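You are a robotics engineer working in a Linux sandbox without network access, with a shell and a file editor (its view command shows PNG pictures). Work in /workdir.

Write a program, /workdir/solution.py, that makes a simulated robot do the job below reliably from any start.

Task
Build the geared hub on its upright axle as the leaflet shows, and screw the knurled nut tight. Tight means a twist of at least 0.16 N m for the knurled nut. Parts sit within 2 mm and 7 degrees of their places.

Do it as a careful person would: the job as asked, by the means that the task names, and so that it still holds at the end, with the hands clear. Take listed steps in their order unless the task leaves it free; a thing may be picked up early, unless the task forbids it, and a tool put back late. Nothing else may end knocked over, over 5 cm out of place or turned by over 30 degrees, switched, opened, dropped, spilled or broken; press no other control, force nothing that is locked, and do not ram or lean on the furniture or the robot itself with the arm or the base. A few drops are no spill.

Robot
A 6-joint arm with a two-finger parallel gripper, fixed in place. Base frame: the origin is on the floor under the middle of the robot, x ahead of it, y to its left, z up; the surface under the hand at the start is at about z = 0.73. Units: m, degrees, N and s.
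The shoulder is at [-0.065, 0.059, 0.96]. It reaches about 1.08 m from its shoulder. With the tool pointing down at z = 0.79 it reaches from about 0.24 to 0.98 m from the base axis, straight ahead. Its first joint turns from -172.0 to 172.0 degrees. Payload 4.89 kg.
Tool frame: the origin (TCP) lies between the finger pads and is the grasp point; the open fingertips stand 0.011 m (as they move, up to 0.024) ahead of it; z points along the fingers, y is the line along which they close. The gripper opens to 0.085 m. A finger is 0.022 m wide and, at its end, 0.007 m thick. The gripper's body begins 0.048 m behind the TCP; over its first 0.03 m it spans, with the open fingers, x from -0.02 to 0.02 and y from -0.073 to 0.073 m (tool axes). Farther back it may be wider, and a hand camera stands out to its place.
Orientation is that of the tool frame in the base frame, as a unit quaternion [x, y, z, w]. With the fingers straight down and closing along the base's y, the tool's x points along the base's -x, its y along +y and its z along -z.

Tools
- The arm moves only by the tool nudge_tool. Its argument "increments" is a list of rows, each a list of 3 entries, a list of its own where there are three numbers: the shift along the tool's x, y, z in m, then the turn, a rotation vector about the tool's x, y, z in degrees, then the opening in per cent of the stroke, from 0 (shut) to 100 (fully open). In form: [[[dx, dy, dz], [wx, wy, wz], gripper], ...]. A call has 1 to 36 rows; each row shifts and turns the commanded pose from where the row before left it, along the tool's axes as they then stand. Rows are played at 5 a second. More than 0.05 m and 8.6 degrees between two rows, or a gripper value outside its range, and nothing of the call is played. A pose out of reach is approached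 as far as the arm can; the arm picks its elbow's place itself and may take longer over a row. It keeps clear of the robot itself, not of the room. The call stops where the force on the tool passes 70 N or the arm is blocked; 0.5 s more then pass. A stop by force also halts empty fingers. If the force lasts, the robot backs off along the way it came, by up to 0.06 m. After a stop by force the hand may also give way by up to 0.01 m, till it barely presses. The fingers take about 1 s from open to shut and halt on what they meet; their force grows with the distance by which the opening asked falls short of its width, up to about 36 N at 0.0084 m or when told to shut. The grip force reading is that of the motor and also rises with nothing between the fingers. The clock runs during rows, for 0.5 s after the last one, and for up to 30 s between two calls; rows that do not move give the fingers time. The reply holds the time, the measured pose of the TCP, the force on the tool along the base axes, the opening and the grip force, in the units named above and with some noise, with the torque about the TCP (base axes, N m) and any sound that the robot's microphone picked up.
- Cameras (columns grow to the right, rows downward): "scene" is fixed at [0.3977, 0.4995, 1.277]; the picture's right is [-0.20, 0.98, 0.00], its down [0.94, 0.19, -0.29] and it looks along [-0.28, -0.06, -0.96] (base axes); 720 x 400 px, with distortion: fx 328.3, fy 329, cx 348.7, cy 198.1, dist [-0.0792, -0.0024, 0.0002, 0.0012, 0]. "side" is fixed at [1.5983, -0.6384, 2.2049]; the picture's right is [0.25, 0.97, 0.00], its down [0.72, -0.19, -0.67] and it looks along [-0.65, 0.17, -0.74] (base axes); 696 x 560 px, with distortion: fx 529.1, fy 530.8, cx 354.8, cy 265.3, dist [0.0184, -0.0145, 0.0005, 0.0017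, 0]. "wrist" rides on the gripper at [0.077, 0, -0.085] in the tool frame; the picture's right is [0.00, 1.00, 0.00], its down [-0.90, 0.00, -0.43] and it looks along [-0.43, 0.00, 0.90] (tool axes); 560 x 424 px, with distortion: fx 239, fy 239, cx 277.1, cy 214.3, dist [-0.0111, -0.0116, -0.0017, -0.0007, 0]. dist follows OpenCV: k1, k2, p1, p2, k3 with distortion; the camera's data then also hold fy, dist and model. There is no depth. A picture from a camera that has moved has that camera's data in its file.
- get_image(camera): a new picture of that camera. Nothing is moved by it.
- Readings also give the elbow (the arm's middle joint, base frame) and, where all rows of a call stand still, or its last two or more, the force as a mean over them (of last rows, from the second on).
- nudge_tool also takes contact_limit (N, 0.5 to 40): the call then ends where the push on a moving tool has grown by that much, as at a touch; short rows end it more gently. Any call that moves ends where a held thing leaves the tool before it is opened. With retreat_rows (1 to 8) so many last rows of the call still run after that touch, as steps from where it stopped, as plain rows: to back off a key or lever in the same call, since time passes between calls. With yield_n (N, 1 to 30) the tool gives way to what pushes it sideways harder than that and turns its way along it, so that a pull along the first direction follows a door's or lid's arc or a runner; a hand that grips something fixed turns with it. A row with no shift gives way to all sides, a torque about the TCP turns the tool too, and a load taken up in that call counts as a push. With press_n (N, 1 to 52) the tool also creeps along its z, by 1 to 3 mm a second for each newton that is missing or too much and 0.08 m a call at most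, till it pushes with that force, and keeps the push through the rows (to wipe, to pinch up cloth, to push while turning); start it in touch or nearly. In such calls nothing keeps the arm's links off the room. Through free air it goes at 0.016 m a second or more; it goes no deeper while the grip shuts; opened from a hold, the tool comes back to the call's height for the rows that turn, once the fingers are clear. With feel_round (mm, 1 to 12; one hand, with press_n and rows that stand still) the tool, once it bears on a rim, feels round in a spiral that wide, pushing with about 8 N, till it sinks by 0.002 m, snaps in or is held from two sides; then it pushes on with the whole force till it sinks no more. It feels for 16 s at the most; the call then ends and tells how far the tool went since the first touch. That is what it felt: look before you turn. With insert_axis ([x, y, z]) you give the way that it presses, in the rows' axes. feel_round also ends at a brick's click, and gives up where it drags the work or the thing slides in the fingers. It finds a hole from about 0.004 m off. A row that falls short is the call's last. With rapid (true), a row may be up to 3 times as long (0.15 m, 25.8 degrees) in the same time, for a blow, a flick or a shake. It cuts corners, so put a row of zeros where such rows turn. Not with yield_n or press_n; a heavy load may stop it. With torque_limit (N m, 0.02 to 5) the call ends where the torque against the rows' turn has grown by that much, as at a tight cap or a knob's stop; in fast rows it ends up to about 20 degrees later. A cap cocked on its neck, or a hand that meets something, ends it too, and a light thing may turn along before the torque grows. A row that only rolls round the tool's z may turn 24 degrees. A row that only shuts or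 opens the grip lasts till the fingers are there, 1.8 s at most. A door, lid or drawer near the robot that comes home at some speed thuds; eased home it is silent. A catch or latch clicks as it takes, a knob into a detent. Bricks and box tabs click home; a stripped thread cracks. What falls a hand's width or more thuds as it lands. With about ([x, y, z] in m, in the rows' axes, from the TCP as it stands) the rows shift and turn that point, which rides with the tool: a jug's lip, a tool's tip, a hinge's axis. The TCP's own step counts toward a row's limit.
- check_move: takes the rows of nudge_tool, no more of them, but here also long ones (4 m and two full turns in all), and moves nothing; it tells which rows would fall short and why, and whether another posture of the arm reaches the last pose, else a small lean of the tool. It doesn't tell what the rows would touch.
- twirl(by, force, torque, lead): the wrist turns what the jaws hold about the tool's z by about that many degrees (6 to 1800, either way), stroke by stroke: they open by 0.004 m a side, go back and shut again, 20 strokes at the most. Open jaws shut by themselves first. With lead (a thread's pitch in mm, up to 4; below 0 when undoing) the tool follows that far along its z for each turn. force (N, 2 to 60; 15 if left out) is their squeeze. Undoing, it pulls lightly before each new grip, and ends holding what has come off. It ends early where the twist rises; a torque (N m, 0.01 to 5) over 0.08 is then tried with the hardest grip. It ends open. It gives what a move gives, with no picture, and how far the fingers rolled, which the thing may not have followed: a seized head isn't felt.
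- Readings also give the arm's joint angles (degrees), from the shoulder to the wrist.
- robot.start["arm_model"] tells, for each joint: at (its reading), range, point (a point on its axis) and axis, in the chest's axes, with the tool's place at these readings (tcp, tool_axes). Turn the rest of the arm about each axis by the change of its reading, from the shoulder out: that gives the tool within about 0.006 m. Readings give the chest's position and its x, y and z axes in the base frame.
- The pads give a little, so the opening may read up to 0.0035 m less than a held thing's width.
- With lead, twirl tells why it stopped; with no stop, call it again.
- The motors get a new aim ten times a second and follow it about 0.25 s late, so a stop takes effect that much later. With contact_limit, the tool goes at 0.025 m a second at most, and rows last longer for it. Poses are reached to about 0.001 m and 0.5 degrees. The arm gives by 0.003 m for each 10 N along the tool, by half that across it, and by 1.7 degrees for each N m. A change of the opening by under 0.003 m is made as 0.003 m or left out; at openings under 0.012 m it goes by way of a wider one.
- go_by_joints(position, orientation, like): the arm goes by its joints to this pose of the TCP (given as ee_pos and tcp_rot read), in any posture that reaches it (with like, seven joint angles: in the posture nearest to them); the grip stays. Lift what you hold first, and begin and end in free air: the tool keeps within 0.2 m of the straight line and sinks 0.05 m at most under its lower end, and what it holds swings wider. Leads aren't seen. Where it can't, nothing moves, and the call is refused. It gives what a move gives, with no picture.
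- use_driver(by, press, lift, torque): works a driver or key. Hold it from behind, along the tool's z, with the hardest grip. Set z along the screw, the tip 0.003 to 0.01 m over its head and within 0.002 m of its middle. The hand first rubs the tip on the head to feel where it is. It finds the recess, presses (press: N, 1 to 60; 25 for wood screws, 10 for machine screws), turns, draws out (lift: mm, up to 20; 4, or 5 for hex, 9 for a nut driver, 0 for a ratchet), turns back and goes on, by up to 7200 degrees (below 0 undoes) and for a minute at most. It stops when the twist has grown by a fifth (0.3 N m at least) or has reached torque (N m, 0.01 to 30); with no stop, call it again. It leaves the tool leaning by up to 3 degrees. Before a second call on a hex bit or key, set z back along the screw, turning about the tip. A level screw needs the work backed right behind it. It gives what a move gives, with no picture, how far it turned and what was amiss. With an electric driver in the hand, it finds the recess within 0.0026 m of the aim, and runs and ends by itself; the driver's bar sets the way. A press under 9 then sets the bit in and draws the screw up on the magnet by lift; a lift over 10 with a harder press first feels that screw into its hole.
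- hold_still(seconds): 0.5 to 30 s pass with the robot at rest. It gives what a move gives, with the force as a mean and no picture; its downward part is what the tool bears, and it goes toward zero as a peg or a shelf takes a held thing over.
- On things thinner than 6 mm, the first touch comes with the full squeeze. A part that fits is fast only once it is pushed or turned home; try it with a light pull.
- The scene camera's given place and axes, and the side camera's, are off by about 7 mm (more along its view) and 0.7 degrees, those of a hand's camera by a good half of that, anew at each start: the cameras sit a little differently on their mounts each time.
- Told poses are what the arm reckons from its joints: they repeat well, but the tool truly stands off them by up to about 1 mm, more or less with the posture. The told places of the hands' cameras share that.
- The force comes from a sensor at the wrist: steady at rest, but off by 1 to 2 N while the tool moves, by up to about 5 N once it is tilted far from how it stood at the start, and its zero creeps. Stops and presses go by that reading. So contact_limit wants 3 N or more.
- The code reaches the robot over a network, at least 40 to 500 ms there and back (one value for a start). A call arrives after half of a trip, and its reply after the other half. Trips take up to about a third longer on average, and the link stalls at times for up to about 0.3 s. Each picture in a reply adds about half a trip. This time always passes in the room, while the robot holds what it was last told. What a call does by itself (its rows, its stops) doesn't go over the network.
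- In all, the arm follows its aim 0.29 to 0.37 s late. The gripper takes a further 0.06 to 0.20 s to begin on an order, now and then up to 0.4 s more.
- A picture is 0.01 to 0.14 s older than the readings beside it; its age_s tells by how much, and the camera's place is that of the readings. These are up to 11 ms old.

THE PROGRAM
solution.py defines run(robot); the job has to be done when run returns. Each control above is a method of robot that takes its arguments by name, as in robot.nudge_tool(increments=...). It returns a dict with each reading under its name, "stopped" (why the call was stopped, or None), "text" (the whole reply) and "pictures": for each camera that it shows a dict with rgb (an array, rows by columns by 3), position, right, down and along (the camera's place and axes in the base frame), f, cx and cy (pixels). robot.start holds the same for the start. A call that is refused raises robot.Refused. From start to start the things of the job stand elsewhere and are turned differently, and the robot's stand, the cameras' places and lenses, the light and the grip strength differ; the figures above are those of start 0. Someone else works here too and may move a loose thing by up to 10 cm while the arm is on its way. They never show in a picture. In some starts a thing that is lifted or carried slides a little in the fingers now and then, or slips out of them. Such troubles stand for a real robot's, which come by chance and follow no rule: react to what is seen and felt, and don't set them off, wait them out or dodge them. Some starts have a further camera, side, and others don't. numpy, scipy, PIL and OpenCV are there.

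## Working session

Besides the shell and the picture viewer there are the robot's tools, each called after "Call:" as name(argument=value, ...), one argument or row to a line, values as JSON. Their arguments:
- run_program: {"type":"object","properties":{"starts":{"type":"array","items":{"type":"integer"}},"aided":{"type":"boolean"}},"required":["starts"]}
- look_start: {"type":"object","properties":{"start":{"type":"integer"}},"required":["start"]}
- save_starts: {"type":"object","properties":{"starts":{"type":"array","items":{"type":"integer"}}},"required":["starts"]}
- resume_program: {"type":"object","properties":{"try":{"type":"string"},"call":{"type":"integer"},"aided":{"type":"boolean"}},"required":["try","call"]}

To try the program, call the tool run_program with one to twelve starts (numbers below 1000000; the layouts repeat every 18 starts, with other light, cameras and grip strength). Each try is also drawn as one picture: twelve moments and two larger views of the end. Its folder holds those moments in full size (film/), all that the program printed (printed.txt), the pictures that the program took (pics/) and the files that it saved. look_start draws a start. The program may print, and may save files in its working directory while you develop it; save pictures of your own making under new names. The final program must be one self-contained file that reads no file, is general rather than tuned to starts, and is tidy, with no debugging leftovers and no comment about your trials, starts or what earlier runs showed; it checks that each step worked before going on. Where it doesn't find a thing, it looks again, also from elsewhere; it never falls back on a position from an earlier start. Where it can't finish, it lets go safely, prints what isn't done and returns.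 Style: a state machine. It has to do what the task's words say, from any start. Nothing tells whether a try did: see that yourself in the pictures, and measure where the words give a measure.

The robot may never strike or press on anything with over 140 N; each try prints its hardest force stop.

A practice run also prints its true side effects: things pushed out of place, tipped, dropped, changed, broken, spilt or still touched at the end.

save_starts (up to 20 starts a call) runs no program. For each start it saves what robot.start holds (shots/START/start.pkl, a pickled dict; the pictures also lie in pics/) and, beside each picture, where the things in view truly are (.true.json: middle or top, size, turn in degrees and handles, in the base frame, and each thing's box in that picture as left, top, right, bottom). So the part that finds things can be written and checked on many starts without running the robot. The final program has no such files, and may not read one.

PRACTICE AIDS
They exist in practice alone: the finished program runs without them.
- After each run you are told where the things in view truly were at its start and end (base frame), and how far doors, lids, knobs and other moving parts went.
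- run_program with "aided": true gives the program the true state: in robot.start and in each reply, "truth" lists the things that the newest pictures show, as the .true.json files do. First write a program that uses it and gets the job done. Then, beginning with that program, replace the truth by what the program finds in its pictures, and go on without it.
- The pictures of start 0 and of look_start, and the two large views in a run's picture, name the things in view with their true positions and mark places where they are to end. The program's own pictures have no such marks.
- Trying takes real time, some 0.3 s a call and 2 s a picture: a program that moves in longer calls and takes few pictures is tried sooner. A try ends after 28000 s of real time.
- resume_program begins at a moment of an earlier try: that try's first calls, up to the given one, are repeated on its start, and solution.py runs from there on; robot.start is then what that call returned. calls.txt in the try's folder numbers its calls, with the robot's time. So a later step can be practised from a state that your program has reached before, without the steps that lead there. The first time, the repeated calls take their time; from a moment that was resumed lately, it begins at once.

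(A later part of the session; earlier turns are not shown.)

View /workdir/t.png

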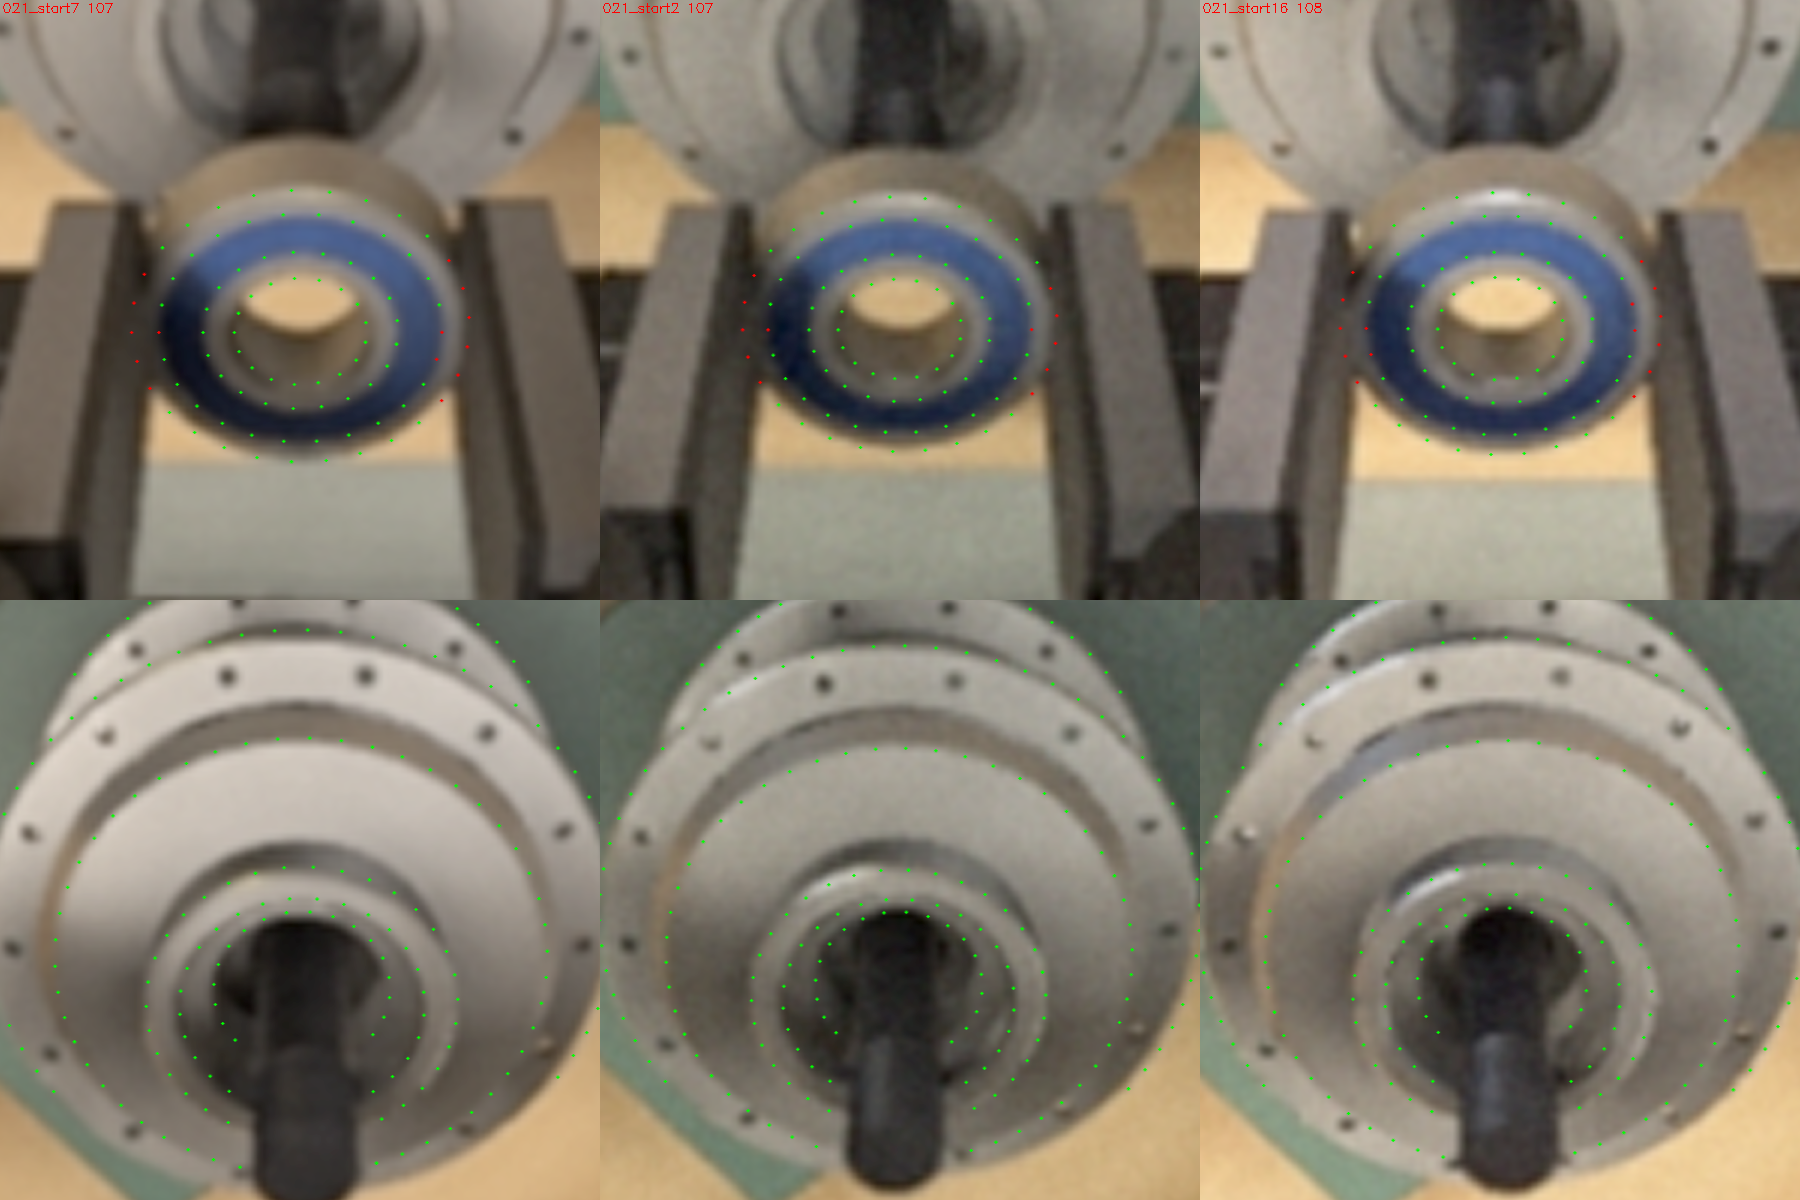

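```bash
cd /workdir && ls && wc -l src/*.py && cat build.sh ed.py lg.sh dev.py
```

```text
build.sh
cal.pkl
cal0.py
cal7.npy
data
det.pkl
dev.py
ed.py
hub.py
leaf.png
leafA.png
leafB.png
lg.sh
lib0.py
lib1.py
m0.png
m1.png
m2.png
p.out
pA.png
pB.png
pC.png
pics
ref.pkl
runs
shots
show1.py
solution.py
src
start0
t.png
t_cal.py
t_col.py
t_dbg.py
t_det.py
t_det2.py
t_g.py
t_hough.py
t_prof.py
t_prof2.py
t_ref.py
t_s.py
tl.py
util.py
vis0.py
w0.png
w1.png
x_pos.py
  130 src/a_geometry.py
  125 src/b_view.py
   89 src/c_fixture.py
  134 src/d_parts.py
  232 src/e_search.py
  141 src/f_arm.py
  147 src/g_plan.py
  362 src/h_job.py
 1360 total
cat src/*.py > hub.py
if [ "$1" = dev ]; then cat hub.py dev.py > solution.py; fi
if [ "$1" = final ]; then cp hub.py solution.py; fi
def sub(path,*pairs):
    p='/workdir/'+path; s=open(p).read()
    for a,b in zip(pairs[::2],pairs[1::2]):
        assert s.count(a)==1,(path,s.count(a),a)
        s=s.replace(a,b)
    open(p,'w').write(s)
# lg.sh run [from-regex] [n]: condensed log
grep -vE '^      view|  cpu [0-4]\.|^  loose' runs/$1/log.txt | awk '!/^      #/ || /stopped|press|twirl|feel|short/' | sed 's/planet //; s/conta=5.0 //; s/stopped in row/row/; s/^      //' | awk -v pat="${2:-.}" '$0~pat{f=1} f' | head -${3:-60} | cut -c1-${4:-190}


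# ============================================================================ DEV ONLY
import pickle, time, traceback
np.set_printoptions(precision=2, suppress=True, linewidth=220)
LOG = open('log.txt', 'w')
DEV = dict(n=0, truth={}, job=None, views=0, state='')
def log(*a):
    print(*a, file=LOG); LOG.flush()
def r2(x): return np.round(np.asarray(x, float), 2).tolist()
def spin_of(pose): return round(float(bearing(pose.R[:, 0])), 1)
def show(part): return '%s %s lean %.1f spin %.1f score %.2f' % (part.kind.name, r2(part.pose.p), part.pose.lean, spin_of(part.pose), part.score)
def truth_near(name, p):
    job = DEV['job']; T = [t for t in DEV.get('now') or [] if t['name'] == name]
    if not T: return ''
    inv = job.arm.site.inverse()
    t = min(T, key=lambda t: length(inv.placed(1e3 * vec(*t['centre'])[None])[0] - p))
    return 'TRUE %s tilt %s yaw %.0f' % (np.round(inv.placed(1e3 * vec(*t['centre'])[None])[0], 1).tolist(), t['tilt'], t['yaw'] - bearing(job.arm.site.R[:, 0]))
class Spy:
    def __init__(s, robot): s.r = robot; s.start = robot.start; s.Refused = robot.Refused
    def __getattr__(s, name):
        def call(**kw):
            r = getattr(s.r, name)(**kw); DEV['n'] += 1
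            if name == 'get_image':
                DEV['now'] = r.get('truth'); DEV['pic'] = r['pictures']['wrist']; return r
            arm = DEV['job'].arm; arm.reading = r; t = arm.tool
            extra = [l for l in r['text'].split('\n') if not any(l.startswith(k) for k in ('clock', 'ee_pos', 'tcp_rot', 'force', 'mean force', 'moment', 'gripper_', 'joint', 'elbow', 'chest'))]
            extra = ' '.join(extra).replace("the force on the tool changed by as much as was asked; the commanded pose now lies on the row's line, as far along as the tool got", 'TOUCH')
            log('      #%d t%.0f %s%s' % (DEV['n'], r['clock'], 'r%d' % len(kw['increments']) if 'increments' in kw else name, ''.join(' %s=%s' % (k[:5], v) for k, v in kw.items() if k not in ('increments', 'insert_axis'))), r2(t.p), np.round(yaw_and_tilt(t.R), 1).tolist(), 'w%.1f' % arm.opening, 'F', np.round(arm.site.R.T @ r['force'], 1).tolist(), 'Mz', r['moment'][2], extra)
            return r
        return call
_look = Arm.look
def look(self):
    v = _look(self); job = DEV['job']; DEV['views'] += 1; v.n = DEV['views']
    pic = dict(DEV['pic']); pic['rgb'] = cv2.imencode('.png', np.asarray(pic['rgb'])[..., ::-1])[1]
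    pickle.dump(dict(pic=pic, tool=(v.tool.p, v.tool.R), mount=(v.mount.p, v.mount.R), site=(self.site.p, self.site.R), opening=v.opening, truth=DEV.get('now'), state=DEV['state'], step=len(job.built), held=None if job.held is None else (job.held.p, job.held.R), call=DEV['n']), open('v%03d.pkl' % v.n, 'wb'))
    log('      view', v.n)
    return v
Arm.look = look
_advance = Job.advance
def advance(self, state):
    DEV['job'] = self; DEV['state'] = state.name; t0 = time.process_time()
    log('%s step %d %s call %d' % (state.name, len(self.built), self.kind.name if len(self.built) < len(STEPS) else '', DEV['n']))
    pickle.dump({k: v for k, v in flat(self).items()}, open('s%04d_%s.pkl' % (DEV['n'], state.name), 'wb'))
    try: nxt = _advance(self, state)
    except Exception:
        log(traceback.format_exc()); print(traceback.format_exc()); return State.DONE
    if state is State.CALIBRATE: log('  site', r2(self.arm.site.p), spin_of(self.arm.site), 'mount', r2(self.arm.mount.p - CAMERA.p))
    if state in (State.SURVEY, State.SEARCH_NEARBY):
        for p in self.loose:
            if state is State.SURVEY or p.kind.name == self.kind.name: log('  loose', show(p))
    if state is State.LOCATE and nxt is State.GRASP: log('  located', show(self.part), truth_near(self.kind.name, self.part.pose.p))
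    if self.held is not None and state is State.GRASP: log('  held', r2(self.held.p), 'level tilt %.1f' % level_tilt(self.kind, self.held))
    log('  cpu %.1f' % (time.process_time() - t0))
    return nxt
Job.advance = advance
KINDS = dict(zip('RED CAGE PIN GEAR PLATE RING CLUTCH SHELL BLUE COVER SLEEVE NUT PIH'.split(), LEAFLET + [PIN_IN_HOLDER]))
def pack(x):
    if isinstance(x, Part): return ('Part', [k for k, v in KINDS.items() if v is x.kind][0], pack(x.pose), x.score)
    if isinstance(x, Pose): return ('Pose', x.p, x.R)
    if isinstance(x, list): return [pack(y) for y in x]
    return x
def unpack(x):
    if isinstance(x, tuple) and len(x) and isinstance(x[0], str):
        return Part(KINDS[x[1]], unpack(x[2]), x[3]) if x[0] == 'Part' else Pose(x[1], x[2])
    if isinstance(x, list): return [unpack(y) for y in x]
    return x
def flat(job):
    d = {k: pack(v) for k, v in vars(job).items() if k not in ('arm', 'refused', 'close_views', 'visits', 'part')}
    d['part'] = job.loose.index(job.part) if job.part in job.loose else None
    d['arm'] = {k: pack(getattr(job.arm, k)) for k in ('site', 'mount', 'stroke', 'held_width', 'biases')}
    return d
_climb = climb
def climb(kind, pose, views, spread, axes=np.eye(3)):
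    part = _climb(kind, pose, views, spread, axes)
    if len(views) == 1: log('  climb', r2((part.pose.p - pose.p) @ views[0].tool.R), 'turn', r2(Rotation.from_matrix(part.pose.R @ pose.R.T).as_rotvec(degrees=True) @ views[0].tool.R), 'score %.2f' % part.score, 'at', r2(pose.p), truth_near(kind.name, pose.p))
    return part
_refine = refine
def refine(kind, pose, views, spread, reaches=(2.5, 1.5, 1.0), axes=np.eye(3)):
    q, m = _refine(kind, pose, views, spread, reaches, axes)
    if len(views) == 1: log('  refine', r2((q.p - pose.p) @ views[0].tool.R), 'turn', r2(Rotation.from_matrix(q.R @ pose.R.T).as_rotvec(degrees=True) @ views[0].tool.R), 'match %.2f' % m)
    return q, m
_search_over = search_over
def search_over(kind, seat, views):
    part = _search_over(kind, seat, views)
    log('  over', show(part), 'off', r2(part.pose.p - seat.p), truth_near(kind.name, seat.p))
    return part
_calibrate = calibrate
def calibrate(views):
    r = _calibrate(views); log('  calib', r2(r[0].p), r2(r[1].p), '%.2f' % r[2]); return r
RESUME = None
def run(robot):
    job, state = Job(Spy(robot)), State.FIND_FIXTURE
    if RESUME:
        d, state = RESUME[0], State[RESUME[1]]; DEV['n'] = RESUME[2]
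        for k, v in d.pop('arm').items(): setattr(job.arm, k, unpack(v))
        for k, v in d.items(): setattr(job, k, unpack(v))
        job.part = None if job.part is None else job.loose[job.part]
    while state is not State.DONE:
        state = job.advance(state)
```

```bash
cd /workdir && cat src/a_geometry.py src/b_view.py src/c_fixture.py
```

```text
"""Builds the geared hub on its axle, in the order of the leaflet, and tightens the nut.

Lengths are in mm and angles in degrees. Once the fixture is found, all poses are in its
frame: the origin lies on the parts board under the axle, and y points towards the leaflet.
Everything is located with the wrist camera, by fitting edge models to its pictures.
"""
import itertools
from collections import Counter
from dataclasses import dataclass, field, replace
from enum import Enum, auto

import cv2
import numpy as np
from scipy.spatial.transform import Rotation

# ---------------------------------------------------------------------------- geometry

X, Y, UP = np.eye(3)


def vec(*values):
    return np.array(values, float)


def length(v):
    return np.linalg.norm(v, axis=-1)


def unit(v):
    return v / (length(v)[..., None] + 1e-12)


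def rotation(vector):
    return Rotation.from_rotvec(vector, degrees=True).as_matrix()


def heading(angle):
    a = np.radians(angle)
    return np.stack([np.cos(a), np.sin(a), 0 * a], -1)


def bearing(v):
    return np.degrees(np.arctan2(v[..., 1], v[..., 0]))


def wrap(angle, period=360.0):
    return (angle + period / 2) % period - period / 2


def pointing(yaw, tilt=0.0):
    """Tool axes with the fingers down and the camera facing yaw; a tilt below 0 raises it."""
    return rotation(np.multiply.outer(yaw, UP)) @ rotation(np.multiply.outer(180 - tilt, Y))


def yaw_and_tilt(axes):
    return bearing(axes[:, 1]) - 90, -np.degrees(np.arctan2(axes[2, 0], -axes[2, 2]))


@dataclass
class Pose:
    """A place and axes; both may be stacks of several."""
    p: np.ndarray
    R: np.ndarray = field(default_factory=lambda: np.eye(3))

    def __matmul__(self, other):
        return Pose(self.p + (self.R @ other.p[..., None])[..., 0], self.R @ other.R)

    def __getitem__(self, index):
        return Pose(self.p[index], self.R[index])

    def inverse(self):
        return Pose(-self.R.T @ self.p, self.R.T)

    def turned(self, vectors):
        return vectors @ np.swapaxes(self.R, -1, -2)

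    def placed(self, points):
        return self.p[..., None, :] + self.turned(points)

    def raised(self, by):
        return Pose(self.p + by * UP, self.R)

    @property
    def axis(self):
        return self.R[..., 2]

    @property
    def lean(self):
        return np.degrees(np.arccos(np.clip(abs(self.R[..., 2, 2]), 0, 1)))


# ---------------------------------------------------------------------------- the hand

FULL_OPENING, PAD_HALF = 85.0, 11.0
CAMERA = Pose(vec(76.85, 0, -84.75), rotation(-25.5 * Y) @ rotation(90 * UP))
LOOK_DOWN = -25.0


def fingertip(opening):
    """How far the fingertips stand ahead of the TCP."""
    return np.interp(opening, [15, 26, 39, 51, 68, 85], [24.1, 23.7, 22.6, 20.6, 16.9, 10.7])


def hand_solids(opening):
    """The gripper as tapered blocks: two rectangles (x0, x1, y0, y1, z) each, in tool axes."""
    y, z = opening / 2, fingertip(opening)
    finger = [((-11, 11, y, y + 7.5, z), (-11, 11, y, y + 8.5, z - 17)),
              ((-11, 11, y, y + 8.5, z - 17), (-13.5, 13.5, y, y + 17, z - 37)),
              ((-19.5, 19.5, y + 1, y + 17, z - 38), (-19.5, 19.5, 7, 22, -78)),
              ((-13.5, 13.5, y + 8, y + 27, z - 43), (-13.5, 13.5, y + 8, y + 33, z - 54)),
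              ((-9, 9, y + 15, y + 33, z - 50), (-9, 9, 40, 67, -62 - 0.3 * opening))]
    other = [tuple((x0, x1, -y1, -y0, h) for x0, x1, y0, y1, h in block) for block in finger]
    return finger + other + [((-30, 30, -38, 38, -64), (-38, 38, -45, 45, -100))]


def hand_points(opening):
    """Points all over the fingers, the gripper's body, the camera and the wrist."""
    behind = [((38, 100, -24, 24, -78), (38, 100, -24, 24, -120)),
              ((-42, 42, -45, 45, -100), (-50, 50, -50, 50, -220))]
    points = []
    for first, last in hand_solids(opening) + behind:
        step = 5 if first[4] > -20 else 11
        for x0, x1, y0, y1, z in np.linspace(first, last, 2 + int((first[4] - last[4]) / (2 * step))):
            xs = np.linspace(x0, x1, 2 + int((x1 - x0) / step))
            ys = np.linspace(y0, y1, 2 + int((y1 - y0) / step))
            points += [(x, y, z) for x in xs for y in ys
                       if z == first[4] or x in (x0, x1) or y in (y0, y1)]
    return np.array(points)


# ---------------------------------------------------------------------------- pictures

# brightness, warmth (red against blue) and blush (red and blue against green)
OPPONENTS = np.array([[1 / 3, 1, 0.5], [1 / 3, 0, -1], [1 / 3, -1, 0.5]], "f4")


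class View:
    """A wrist picture, with its edges and the pose from which it was taken."""

    def __init__(self, picture, tool, mount, opening):
        self.tool, self.mount, self.opening = tool, mount, opening
        self.focal = float(picture["f"]), float(picture.get("fy", picture["f"]))
        self.middle = float(picture["cx"]), float(picture["cy"])
        self.lens = [float(k) for k in picture.get("dist", np.zeros(5))]
        rgb = cv2.GaussianBlur(np.asarray(picture["rgb"], "f4"), (0, 0), 0.5) + 12
        self.image, self.colour = rgb @ OPPONENTS, np.log(rgb) @ OPPONENTS
        dx, dy = (cv2.Scharr(self.colour, cv2.CV_32F, i, 1 - i, scale=1 / 32) for i in (1, 0))
        xx, yy, xy = (dx * dx).sum(2), (dy * dy).sum(2), (dx * dy).sum(2)
        self.tensor = cv2.merge([xx - yy, 2 * xy, xx + yy])
        self.free, self.matches = self._unhidden(), {}

    @property
    def camera(self):
        return self.tool @ self.mount

    def _unhidden(self):
        free = np.zeros(self.image.shape[:2], np.uint8)
        free[3:-3, 3:-3] = 1
        for block in hand_solids(self.opening):
            corners = vec(*[(x, y, z) for x0, x1, y0, y1, z in block
                            for x in (x0, x1) for y in (y0, y1)])
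            pixels = np.clip(self.project(self.tool.placed(corners)), -2000, 2000)
            cv2.fillConvexPoly(free, cv2.convexHull(pixels.round().astype(np.int32)), 0)
        return cv2.erode(free, np.ones((5, 5), np.uint8))

    def project(self, points):
        return self._bend(*self._rays(points))

    def _rays(self, points):
        local = ((points - self.camera.p).reshape(-1, 3) @ self.camera.R).T.astype("f4")
        return (local[:2] / np.maximum(local[2], 1)).reshape(2, *points.shape[:-1])

    def _bend(self, x, y):
        k1, k2, p1, p2, k3 = self.lens
        r2 = np.minimum(x * x + y * y, 2.5)
        k = 1 + r2 * (k1 + r2 * (k2 + r2 * k3)) + 2 * p1 * y + 2 * p2 * x
        (fx, fy), (cx, cy) = self.focal, self.middle
        return np.stack([(x * k + p2 * r2) * fx + cx, (y * k + p1 * r2) * fy + cy], -1)

    def on_level(self, pixels, height):
        """Where the rays through these pixels meet a level plane."""
        matrix = np.eye(3)
        matrix[[0, 1], [0, 1]], matrix[:2, 2] = self.focal, self.middle
        flat = cv2.undistortPoints(np.reshape(pixels, (-1, 1, 2)).astype(float), matrix, vec(*self.lens))
        rays = self.camera.turned(np.c_[flat[:, 0], np.ones(len(flat))])
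        return self.camera.p + rays * (height - self.camera.p[2]) / np.minimum(rays[:, 2:], -0.05)

    def edge(self, points, tangents):
        """Pixels of edge points, and the edge's normals in the picture."""
        x, y = self._rays(points)
        a, b, c = (tangents.reshape(-1, 3) @ self.camera.R).T.astype("f4").reshape(3, *x.shape)
        u, v = b - y * c, x * c - a
        size = np.sqrt(u * u + v * v) + 1e-9
        return self._bend(x, y), np.stack([u / size, v / size], -1)

    @staticmethod
    def sample(image, pixels, how=cv2.INTER_LINEAR):
        count, width = pixels.size // 2, 1024
        grid = np.zeros((count // width + 1, width, 2), "f4")
        grid.reshape(-1, 2)[:count] = np.clip(pixels.reshape(-1, 2), -9, 9999)
        values = cv2.remap(image, grid, None, how).reshape(-1, *image.shape[2:])
        return values[:count].reshape(pixels.shape[:-1] + image.shape[2:])

    def shows(self, pixels):
        return self.sample(self.free, pixels, cv2.INTER_NEAREST) > 0

    def nearest_edges(self, pixels, normals, reach):
        """The strongest edge within reach along each normal: where it lies, and its weight."""
        steps = np.arange(-reach - 1.5, reach + 1.6, 0.5)
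        line = pixels[:, None] + steps[:, None] * normals[:, None]
        side = 0.7 * normals[:, None, ::-1] * [1, -1]
        profile = sum(self.sample(self.image, line + k * side, cv2.INTER_CUBIC) for k in (-1, 0, 1))
        slope = length(profile[:, 2:] - profile[:, :-2]) / (profile[..., :1].mean(1) + 1)
        steps = steps[2:-2]
        peaks = (slope[:, 1:-1] >= slope[:, :-2]) & (slope[:, 1:-1] > slope[:, 2:])
        merit = peaks * slope[:, 1:-1] * np.exp(-0.5 * (steps / reach) ** 2)
        best, rows = merit.argmax(1), np.arange(len(pixels))
        a, b, c = (slope[rows, best + k] for k in range(3))
        offset = steps[best] + 0.25 * (a - c) / np.minimum(a - 2 * b + c, -1e-6)
        found = pixels + np.clip(offset, -reach, reach)[:, None] * normals
        return found, (merit.max(1) > 0) * self.shows(found) * b * b / (b * b + 0.04 ** 2)


def fit_edges(views, edges, spread, reaches):
    """Finds the parameters that lay a model's edges on those of the views.

    edges(parameters, view) gives pixels, normals and visibility. The parameters start at
    zero and are expected within spread. Returns them with the share of edges that match.
    """
    values = np.zeros(len(spread))
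    for reach in reaches:
        targets, shown = [], 0
        for view in views:
            pixels, normals, visible = edges(values, view)
            visible = visible & view.shows(pixels)
            found, weight = view.nearest_edges(pixels, normals, reach)
            targets.append((found, normals, weight * visible))
            shown += visible.sum()
        weights = np.concatenate([weight for _, _, weight in targets])

        def gaps(x):
            return np.concatenate([((edges(x, view)[0] - found) * normals).sum(1)
                                   for view, (found, normals, _) in zip(views, targets)])

        gap = gaps(values)
        slopes = np.stack([gaps(values + 0.1 * step) - gap for step in np.diag(spread)], 1) / 0.1
        change = np.zeros(len(spread))
        for _ in range(5):
            trust = weights / (1 + ((gap + slopes @ change) / (0.15 + reach / 5)) ** 2)
            normal = slopes.T @ (trust[:, None] * slopes) + 0.3 * np.eye(len(spread))
            change = -np.linalg.solve(normal, slopes.T @ (trust * gap) + 0.3 * values / spread)
        values = values + change * spread
    return values, (weights * (abs(gap + slopes @ change) < 0.6)).sum() / max(shown, 1)


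# ---------------------------------------------------------------------------- the fixture

BASE_HALF, BASE_TOP = vec(75, 50), 13.0
BOARD_MIDDLE, BOARD_HALF, BENCH = vec(0, -20), vec(400, 155), -12.0
SHAFT_RADIUS, AXLE_TOP, SUN_RADIUS, SUN_TOP = 4.75, 115.0, 9.0, 57.0


def within(points, middle, half):
    return (abs(points[..., 0] - middle[0]) < half[0]) & (abs(points[..., 1] - middle[1]) < half[1])


def ground(points, margin=0.0):
    """Height of the base plate, the board or the bench under these points."""
    board = np.where(within(points, BOARD_MIDDLE, BOARD_HALF + margin), 0.0, BENCH)
    return np.where(within(points, (0, 0), BASE_HALF + margin), BASE_TOP, board)


def in_sight(points, eye):
    """False for points that the board or the axle hides from the eye."""
    ray, height = eye - points, points[..., 2]
    sunk = (height < -1) & within(points - ray * (points / (ray + 1e-9))[..., 2:], BOARD_MIDDLE, BOARD_HALF)
    share = -(points * ray)[..., :2].sum(-1) / ((ray ** 2)[..., :2].sum(-1) + 1e-9)
    nearest = points + share[..., None] * ray
    past = length(nearest[..., :2])
    shaft = (past < SHAFT_RADIUS + 1) & (nearest[..., 2] < AXLE_TOP + 8)
    sun = (past < SUN_RADIUS + 0.5) & (nearest[..., 2] < SUN_TOP + 12) & (height < SUN_TOP)
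    return ~sunk & ~((shaft | sun) & (share > 0))


def find_base(view, height):
    """The pose of the fixture, from the axle's green base plate lying near this height."""
    colour = cv2.GaussianBlur(view.colour, (0, 0), 1.5)
    for limit in (-0.09, -0.07, -0.11, -0.13, -0.05):
        green = ((colour[..., 2] < limit) & (colour[..., 1] < 0.15) & (view.free > 0)).astype(np.uint8)
        green = cv2.morphologyEx(green, cv2.MORPH_OPEN, np.ones((3, 3)))
        green = cv2.morphologyEx(green, cv2.MORPH_CLOSE, np.ones((7, 7)))
        for contour in cv2.findContours(green, cv2.RETR_EXTERNAL, cv2.CHAIN_APPROX_NONE)[0]:
            if cv2.contourArea(contour) < 600:
                continue
            outline = view.on_level(contour, height)[:, :2].astype("f4")
            middle, size, angle = cv2.minAreaRect(outline)
            if size[0] < size[1]:
                size, angle = size[::-1], angle + 90
            if max(abs(size / BASE_HALF / 2 - 1)) > 0.13 or cv2.contourArea(outline) < 0.8 * np.prod(size):
                continue
            angle += 180 * (heading(angle + 90)[:2] @ middle < 0)
            fixture = Pose(vec(*middle, height - BASE_TOP), rotation(angle * UP))
            around = view.project(fixture.placed(heading(np.arange(0, 360, 10)) * [105, 80, 0]))
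            if np.median(view.sample(colour, around)[:, 1]) > 0.25:
                return fixture
    return None


def fixture_edges(camera):
    """Points, tangents and visibility of the base plate's rim and the shaft's two sides."""
    points, tangents, visible = [], [], []
    for normal in heading(np.arange(0, 360, 90)):
        along = np.cross(UP, normal)
        out, half = abs(normal[:2]) @ BASE_HALF, abs(along[:2]) @ BASE_HALF
        points += [normal * out + along * s * half + BASE_TOP * UP for s in np.linspace(-0.9, 0.9, 30)]
        tangents += [along] * 30
        visible += [camera @ normal < out - 8] * 30
    distance = length(camera[:2])
    for sign in (-1, 1):
        side = heading(bearing(camera) + sign * np.degrees(np.arccos(min(SHAFT_RADIUS / distance, 1))))
        points += [SHAFT_RADIUS * side + z * UP for z in np.linspace(62, 96, 20)]
        tangents += [UP] * 20
        visible += [distance > 40] * 20
    return np.array(points), np.array(tangents), np.array(visible)


def calibrate(views):
    """Corrections of the fixture's frame and of the camera's mount, and how well they fit."""
    def poses(x):
        return Pose(x[:3], rotation(x[3] * UP)), Pose(x[4:7], rotation(x[7:]))

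    def edges(x, view):
        fixture, slip = poses(x)
        tool, mount = view.tool, view.mount
        points, tangents, visible = fixture_edges((tool @ mount).p)
        view.tool, view.mount = fixture.inverse() @ tool, mount @ slip
        pixels, normals = view.edge(points, tangents)
        view.tool, view.mount = tool, mount
        return pixels, normals, visible

    x, match = fit_edges(views, edges, vec(10, 10, 5, 3, 3, 3, 3, 0.4, 0.4, 0.4), (14, 9, 5, 3, 2, 1.5))
    return *poses(x), match
```

```bash
cd /workdir && cat src/d_parts.py src/e_search.py
```

```text
# ---------------------------------------------------------------------------- the parts

TOP, NEAR, FAR = 90, 0, 180
PLANET_ORBIT = 16.0


def holes(radius):
    """Points and tangents on the rim of one planet hole."""
    ring = heading(np.arange(0, 360, 30))
    return PLANET_ORBIT * X + radius * ring, np.cross(UP, ring)


def arm():
    """Points and tangents on the outline of one arm of the clutch."""
    sides = [(x, y, 0) for x in (11.8, 13.2, 14.6) for y in (-2.4, 2.4)]
    return vec(*sides, (16.9, -0.7, 0), (16.9, 0.7, 0)), vec(*[X] * 6, Y, Y)


def tooth():
    """Points and tangents on the flanks of one tooth of a planet gear."""
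    return vec((8, -0.75, 0), (8, 0.75, 0)), heading(vec(15, -15))


@dataclass(eq=False)
class Kind:
    """What one kind of part looks like, how it is held and where it belongs.

    Its frame lies in its middle, with z along its axis; depths count from its top.
    """
    name: str
    radius: float
    height: float
    colour: str
    face: tuple             # radius and depth at which that colour shows
    rims: list              # radius, depth and elevation of the side from which a rim shows
    width: float            # between the fingers
    depth: float            # of the fingertips
    seat: float             # height of its underside on the axle
    entry: float = AXLE_TOP  # height of its underside where it first has to fit
    shoulder: float = 99.0  # depth at which it grows wider than the fingers' place
    walls: list = ()        # radius and depth of points on its silhouette
    fold: int = 0           # number of holes, arms or teeth
    pattern: tuple = ()     # their radius, that of the plain face, their depth, sign (holes +1)
    marks: tuple = ()       # the outline of one of them
    phase: float = 0.0      # their direction on the axle
    yaw_step: float = 15.0  # between the directions from which it may be gripped
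    tilt: float = 0.0       # of the hand
    side: float = 0.0       # the part's place across the finger pads
    press: float = 0.0      # opening with which a press fit is pushed home
    release: float = 0.0    # height over its seat at which the fingers let it go
    sure: float = 0.45      # evidence needed in close views
    count: int = 1
    on_stand: bool = False
    rolls: bool = False

    def __post_init__(self):
        rows = []
        for radius, depth, elevation in self.rims:
            out = heading(np.linspace(0, 360, int(10 + 1.5 * radius), endpoint=False))
            up, level = heading(elevation)[[1, 0]]
            rows.append([radius * out - depth * UP, np.cross(UP, out), level * out + up * UP])
        self.plain = sum(len(row[0]) for row in rows)
        for k in range(self.fold if self.marks else 0):
            points, tangents = (m @ rotation(-360 * k / self.fold * UP) for m in self.marks)
            rows.append([points, tangents, 0 * points + UP])
        self.points, self.tangents, self.normals = map(np.concatenate, zip(*rows))
        self.points += self.height / 2 * UP

    def circle(self, radius, depth, count):
        return radius * heading(np.arange(count) * 360 / count) + (self.height / 2 - depth) * UP

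    def edges(self, pose, view, marked=False, stride=1):
        """Pixels, normals and visibility of its edges, for one pose or a stack of them."""
        used, eye = slice(0, None if marked else self.plain, stride), view.camera.p
        points, tangents = pose.placed(self.points[used]), pose.turned(self.tangents[used])
        own_eye = ((eye - pose.p)[..., None, :] @ pose.R)[..., 0, :]
        visible = own_eye @ self.normals[used].T > (self.points * self.normals).sum(1)[used] + 5
        if self.walls:
            radii, depths = vec(*[(s * r, d) for r, d in self.walls for s in (-1, 1)]).T[..., None]
            axis = pose.axis[..., None, :]
            across = np.cross(axis, unit(eye - pose.p)[..., None, :])
            sides = pose.p[..., None, :] + (self.height / 2 - depths) * axis + radii * unit(across)
            points = np.concatenate([points, sides], -2)
            tangents = np.concatenate([tangents, axis + 0 * sides], -2)
            visible = np.concatenate([visible, length(across + 0 * sides) > 0.3], -1)
        return *view.edge(points, tangents), visible & in_sight(points, eye) if stride == 1 else visible


RED = Kind("red bearing", 15, 7, "red", (12.2, 0),
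           [(15, 0, TOP), (13.2, 0, TOP), (11.2, 0, TOP), (9.2, 0, TOP)],
           width=30, depth=7, seat=26, entry=57, tilt=-25, side=-6, press=21, release=19, on_stand=True)
CAGE = Kind("planet cage", 27.5, 14, "steel", (25, 10),
            [(22.4, 0, TOP), (9.5, 0, TOP), (27.5, 10, 20), (22.3, 10, NEAR)],
            width=44.5, depth=6.5, seat=33, entry=57, shoulder=10, tilt=-25, side=-6,
            fold=4, pattern=(16, 20.5, 0, 1), marks=holes(3.1))
PIN = Kind("planet pin", 2.45, 24, "steel", (0.7, 0), [(2.3, 0, TOP)],
           walls=[(2.45, d) for d in range(2, 23, 2)],
           width=4.9, depth=9, seat=39, entry=47, side=-7, sure=0.35, count=4, rolls=True)
GEAR = Kind("planet gear", 8.8, 10, "brass", (5, 0), [(2.6, 0, TOP), (8.3, 0, TOP), (8.4, 9.5, NEAR)],
            walls=[(8.6, d) for d in (2, 4, 6, 8)],
            width=15.2, depth=7.5, seat=47, entry=63, side=-6.5, sure=0.33, count=4, rolls=True,
            fold=16, pattern=(8.1, 5.2, 0, -1), marks=tooth(), yaw_step=22.5)
PLATE = Kind("cage plate", 22.3, 7, "steel", (20.5, 0),
             [(22.3, 0, TOP), (9.3, 0, TOP), (22.3, 7, NEAR)],
             width=44.5, depth=5.5, seat=57, entry=63, on_stand=True,
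             fold=4, pattern=(16, 20.5, 0, 1), marks=holes(3.1))
RING = Kind("gear ring", 27.5, 24, "steel", (26.3, 0),
            [(27.5, 0, TOP), (23.6, 0, TOP), (27.5, 24, NEAR), (23.2, 24, FAR)],
            walls=[(27.5, d) for d in range(4, 22, 4)],
            width=54.7, depth=12, seat=37, entry=64, fold=48, pattern=(24.2, 26.4, 0, -1), phase=3.75)
CLUTCH = Kind("cross clutch", 17, 7, "steel", (7.8, 0), [(10.2, 0, TOP), (5.2, 0, TOP)],
              width=33.8, depth=5.5, seat=64, on_stand=True,
              fold=4, pattern=(14, 7.8, 0, -1), marks=arm(), yaw_step=90)
SHELL = Kind("hub shell", 37.5, 55, "steel", (22, 8.5),
             [(16.9, 0, TOP), (13.3, 0, TOP), (9.8, 4, TOP), (28, 8.5, TOP), (37.5, 16.5, 30),
              (37.5, 51.5, NEAR)],
             width=33.8, depth=7, seat=29.7, entry=64, shoulder=8.5,
             fold=14, pattern=(34.5, 36.3, 16.5, 1), phase=90)
BLUE = Kind("blue bearing", 13, 8, "blue", (9.2, 0),
            [(13, 0, TOP), (10.9, 0, TOP), (7.5, 0, TOP), (5.1, 0, TOP)],
            width=26, depth=5.5, seat=79, press=14, release=6)
COVER = Kind("dust cover", 18, 6, "steel", (11, 0), [(18, 0, TOP), (5.3, 0, TOP), (18, 6, NEAR)],
             width=36.1, depth=5.5, seat=87, on_stand=True)
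SLEEVE = Kind("axle sleeve", 8.4, 9, "steel", (6.8, 0), [(8.3, 0, TOP), (5.2, 0, TOP), (8.3, 9, NEAR)],
              walls=[(8.35, d) for d in (2, 4.5, 7)], width=16.7, depth=7, seat=93, rolls=True)
NUT = Kind("knurled nut", 12.8, 10, "steel", (9, 0), [(12.7, 0, TOP), (5.1, 0, TOP), (12.7, 10, NEAR)],
           walls=[(12.7, d) for d in (3, 7)], width=25.5, depth=8, seat=102, release=6, rolls=True)
HOLDER_RADIUS, HOLDER_TOP = 7.6, 9.0
PIN_IN_HOLDER = replace(PIN, rims=PIN.rims + [(HOLDER_RADIUS, 15, 45), (HOLDER_RADIUS, 24, NEAR), (3.3, 15, NEAR)],
                        walls=PIN.walls[:6], rolls=False)
PIN_TOPS = replace(PLATE, rims=[], marks=holes(2.3))
LEAFLET = [RED, CAGE, PIN, GEAR, PLATE, RING, CLUTCH, SHELL, BLUE, COVER, SLEEVE, NUT]


# ---------------------------------------------------------------------------- finding parts

# warmth and blush against the board's wood, with their spreads
COLOURS = {"steel": (-0.47, 0.07, 0.17, 0.07), "brass": (0.48, -0.17, 0.3, 0.08),
           "blue": (-1.15, 0.15, 0.3, 0.1), "red": (0.1, 0.32, 0.35, 0.1)}
STAND_TOP = 8.0
WORK_AREA = vec(-445, -215), vec(500, 165)
SIGHT = 340.0


@dataclass(eq=False)
class Part:
    kind: Kind
    pose: Pose
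    score: float = 0.0


def grid(low, high, step):
    xs, ys = (np.arange(a, b + 1e-6, step) for a, b in zip(low[:2], high[:2]))
    return np.stack(np.meshgrid(xs, ys, [0.0]), -1).reshape(-1, 3)


def colour_map(view, name):
    """How well each pixel near an edge matches one of the parts' colours."""
    if name not in view.matches:
        pixels = view.project(grid(BOARD_MIDDLE - BOARD_HALF, BOARD_MIDDLE + BOARD_HALF, 12))
        board = view.sample(view.colour, pixels)[view.shows(pixels)]
        wood = np.median(np.r_[board[board[:, 1] > 0.3], [[5, 0.56, -0.08]] * 9], 0)
        off = (view.colour[..., 1:] - wood[1:] - COLOURS[name][:2]) / COLOURS[name][2:]
        match = 1 / (1 + (off ** 2).sum(-1) ** 2 / 4)
        if name == "brass":
            match = np.maximum(match, 0.7 * np.clip(8 * (view.colour[..., 0] - wood[0] - 0.1), 0, 1))
        busy = cv2.dilate(cv2.blur(view.tensor[..., 2], (3, 3)), np.ones((17, 17))) > 0.03 ** 2
        view.matches[name] = (match * busy).astype("f4")
    return view.matches[name]


def mean_over(views, poses, measure):
    """Mean over all views of measure(poses, view), which gives values and their weights."""
    total, count = np.zeros((2, len(poses.p)))
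    lying = poses.lean > 75
    for view in views:
        sight = view.camera.p - poses.p
        facing = lying | ((unit(sight) * poses.axis).sum(1) > 0.45)
        near = np.flatnonzero(facing & (length(sight) < SIGHT))
        near = near[view.shows(view.project(poses.p[near]))]
        for first in range(0, len(near), 2000):
            batch = near[first:first + 2000]
            value, weight = measure(poses[batch], view)
            total[batch] += value * weight
            count[batch] += weight
    return total / np.maximum(count + 0.03, 0.35)


def colour_evidence(kind, poses, views):
    face = kind.circle(*kind.face, 6)
    core = np.linspace(-0.3, 0.3, 6)[:, None] * kind.height * UP

    def measure(some, view):
        lying = (some.lean > 75)[:, None, None]
        pixels = view.project(some.placed(np.where(lying, core, face) if lying.any() else face))
        seen = view.shows(pixels)
        match = view.sample(colour_map(view, kind.colour), pixels) * seen
        return match.sum(1) / (seen.sum(1) + 1e-6), seen.mean(1)

    return mean_over(views, poses, measure)


def edge_evidence(kind, poses, views, marked=False, stride=1):
    """Share of the model's edges that show; those that run all one way count for less."""
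    def measure(some, view):
        pixels, normals, visible = kind.edges(some, view, marked, stride)
        a, b, energy = np.moveaxis(view.sample(view.tensor, pixels), -1, 0)
        cos, sin = normals[..., 0] ** 2 - normals[..., 1] ** 2, 2 * normals[..., 0] * normals[..., 1]
        seen = visible & view.shows(pixels)
        along = seen * (a * cos + b * sin) / (energy + 0.025 ** 2)
        one_way = np.hypot((along * cos).sum(1), (along * sin).sum(1)) * (some.lean < 75)
        return (along.sum(1) - 0.5 * one_way) / (seen.sum(1) + 1e-6), seen.mean(1)

    return mean_over(views, poses, measure)


def shape_evidence(kind, poses, views, marked=False, stride=1):
    """Edge evidence; for a bare pin, less that for the same lines running on beyond its ends."""
    shown = edge_evidence(kind, poses, views, marked, stride)
    if kind is PIN and (poses.lean > 75).all():
        beyond = [edge_evidence(kind, Pose(poses.p + way * kind.height * poses.axis, poses.R), views) for way in (-1, 1)]
        shown -= np.maximum(np.maximum(*beyond) - 0.1, 0)
    return shown


def evidence(kind, poses, views, marked=False):
    """From 0 to 1: how well the views bear out this kind of part at each pose."""
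    return shape_evidence(kind, poses, views, marked) * np.sqrt(colour_evidence(kind, poses, views))


def resting_poses(kind, low, high, step):
    """The ways it can rest in an area: flat, on a stand, against a step, or on its side."""
    places = grid(low, high, step)
    places[:, 2] = ground(places)
    upright = np.broadcast_to(np.eye(3), (len(places), 3, 3))
    poses = [Pose(places + (lift + kind.height / 2) * UP, upright)
             for lift in ([0, STAND_TOP] if kind.on_stand else [0])]
    if kind.name == PIN.name:
        return poses if kind is PIN_IN_HOLDER else []
    centres, axes = [], []
    for middle, half, floor, rise in ((BOARD_MIDDLE, BOARD_HALF, BENCH, -BENCH), (0, BASE_HALF, 0, BASE_TOP)):
        for out in heading(np.arange(0, 360, 90)):
            along = np.cross(UP, out)
            span = abs(along[:2]) @ half
            edge = np.r_[middle + out[:2] * half, floor] + np.arange(-span, span, step)[:, None] * along
            for lean in range(14, 70, 6):
                R, (cos, sin, _) = rotation(lean * along), heading(lean)
                foot = min(rise * cos / sin, 2 * kind.radius * cos) * out
                centres.append(edge + foot + R @ (kind.height / 2 * UP - kind.radius * out))
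                axes.append(np.broadcast_to(R, (len(edge), 3, 3)))
    leaning = Pose(np.concatenate(centres), np.concatenate(axes))
    poses.append(leaning[((leaning.p[:, :2] > low[:2]) & (leaning.p[:, :2] < high[:2])).all(1)])
    return poses


def lying_poses(kind, views, low, high, step):
    places = grid(low, high, step)
    places[:, 2] = ground(places) + kind.width / 2

    def measure(some, view):
        pixels = view.project(some.p[:, None])
        return view.sample(colour_map(view, kind.colour), pixels)[:, 0], 1.0

    places = places[mean_over(views, Pose(places, np.broadcast_to(np.eye(3), (len(places), 3, 3))), measure) > 0.5]
    axes = rotation(90 * heading(np.arange(0, 360, 12)))
    return Pose(np.repeat(places, len(axes), 0), np.tile(axes, (len(places), 1, 1)))


def climb(kind, pose, views, spread, axes=np.eye(3)):
    """The pose nearby with the best evidence; spread holds shifts and turns along axes."""
    dice = np.random.default_rng(0)
    for scale in (1.0, 0.6, 0.35, 0.2):
        steps = dice.normal(size=(120, 6)) * spread * scale
        steps[0] = 0
        poses = Pose(pose.p + steps[:, :3] @ axes.T, rotation(steps[:, 3:] @ axes.T) @ pose.R)
        scores = evidence(kind, poses, views)
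        pose = poses[scores.argmax()]
    return Part(kind, pose, scores.max())


def freedom(pose):
    """The shifts and turns that its way of resting leaves open."""
    if pose.lean < 1:
        return vec(1, 1, 0, 0, 0, 0)
    return vec(1, 1, 0, 0, 0, 4) if pose.lean > 89 else vec(1, 1, 0.5, 2, 2, 0)


def candidates(kind, views, area, step, number, taken=()):
    """The likeliest places of a kind in an area, best first, leaving out those already taken."""
    sets = resting_poses(kind, *area, step)
    if kind.rolls:
        sets.append(lying_poses(kind, views, *area, step))
    found = []
    for poses in sets:
        for other in taken:
            poses = poses[length((poses.p - other.pose.p)[:, :2]) > other.kind.radius]
        colours = colour_evidence(kind, poses, views)
        poses, colours = poses[colours > 0.4], colours[colours > 0.4]
        scores = shape_evidence(kind, poses, views, stride=1 + kind.plain // 40) * np.sqrt(colours)
        for _ in range(number):
            if len(scores) and scores.max() > 0.25:
                pose = poses[scores.argmax()]
                scores[length(poses.p - pose.p) < kind.radius + 5] = 0
                part = climb(kind, pose, views, freedom(pose))
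                part.score -= 0.06 * (pose.lean > 1)
                found.append(part)
    return apart(sorted(found, key=lambda part: -part.score))


def overlap(a, b):
    return length((a.pose.p - b.pose.p)[:2]) < max(a.kind.radius, b.kind.radius, 5) + 4


def apart(parts):
    """The parts that don't overlap an earlier one."""
    kept = []
    for part in parts:
        if not any(overlap(part, other) for other in kept):
            kept.append(part)
    return kept


def with_spin(kind, pose, views):
    """The pose turned about its axis, so that x points at one of its holes, arms or teeth."""
    if not kind.fold:
        return pose
    radius, plain, depth, sign = kind.pattern
    count = max(96, 6 * kind.fold)
    wave, total = np.exp(2j * np.pi * kind.fold * np.arange(count) / count), 0
    for view in views:
        rings = [view.project(pose.placed(kind.circle(r, depth, count))) for r in (radius, plain)]
        seen = view.shows(rings[0]) & view.shows(rings[1])
        if seen.any():
            odd = np.sqrt(length(view.sample(view.colour, rings[0]) - view.sample(view.colour, rings[1])))
            total += sign * ((odd - odd[seen].mean()) * wave)[seen].sum()
    return Pose(pose.p, pose.R @ rotation(np.degrees(np.angle(total)) / kind.fold * UP))


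def refine(kind, pose, views, spread, reaches=(2.5, 1.5, 1.0), axes=np.eye(3)):
    """The pose fitted to the edges, and the share of them that match.

    Spread holds how far it may be off: three shifts and two leans along axes, and its spin.
    """
    def moved(x):
        return Pose(pose.p + axes @ x[:3], rotation(axes[:, :2] @ x[3:5]) @ pose.R @ rotation(x[5] * UP))

    x, match = fit_edges(views, lambda x, view: kind.edges(moved(x), view, True), np.add(spread, 1e-3), reaches)
    return moved(x), match




def fitted(part, views):
    """The part with its spin found and its pose fitted to close views."""
    pose = with_spin(part.kind, part.pose, views)
    spread = vec(1, 1, 0.2, 0.2, 0.2, 3) if pose.lean < 1 else vec(1, 1, 1, 4, 4, 3)
    return Part(part.kind, refine(part.kind, pose, views, spread)[0], part.score)


def search_over(kind, seat, views):
    """The likeliest pose of a part that is on its seat or stuck somewhere above it."""
    lifts = np.arange(-2, max(kind.entry - kind.seat, 0) + 4, 0.5)
    poses = Pose(seat.p + lifts[:, None] * UP, np.broadcast_to(np.eye(3), (len(lifts), 3, 3)))
    part = climb(kind, poses[evidence(kind, poses, views).argmax()], views, vec(0.5, 0.5, 0.5, 2, 2, 0))
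    pose, _ = refine(kind, with_spin(kind, part.pose, views), views, vec(0.3, 0.3, 1, 3, 3, 3))
    return Part(kind, pose, part.score)
```

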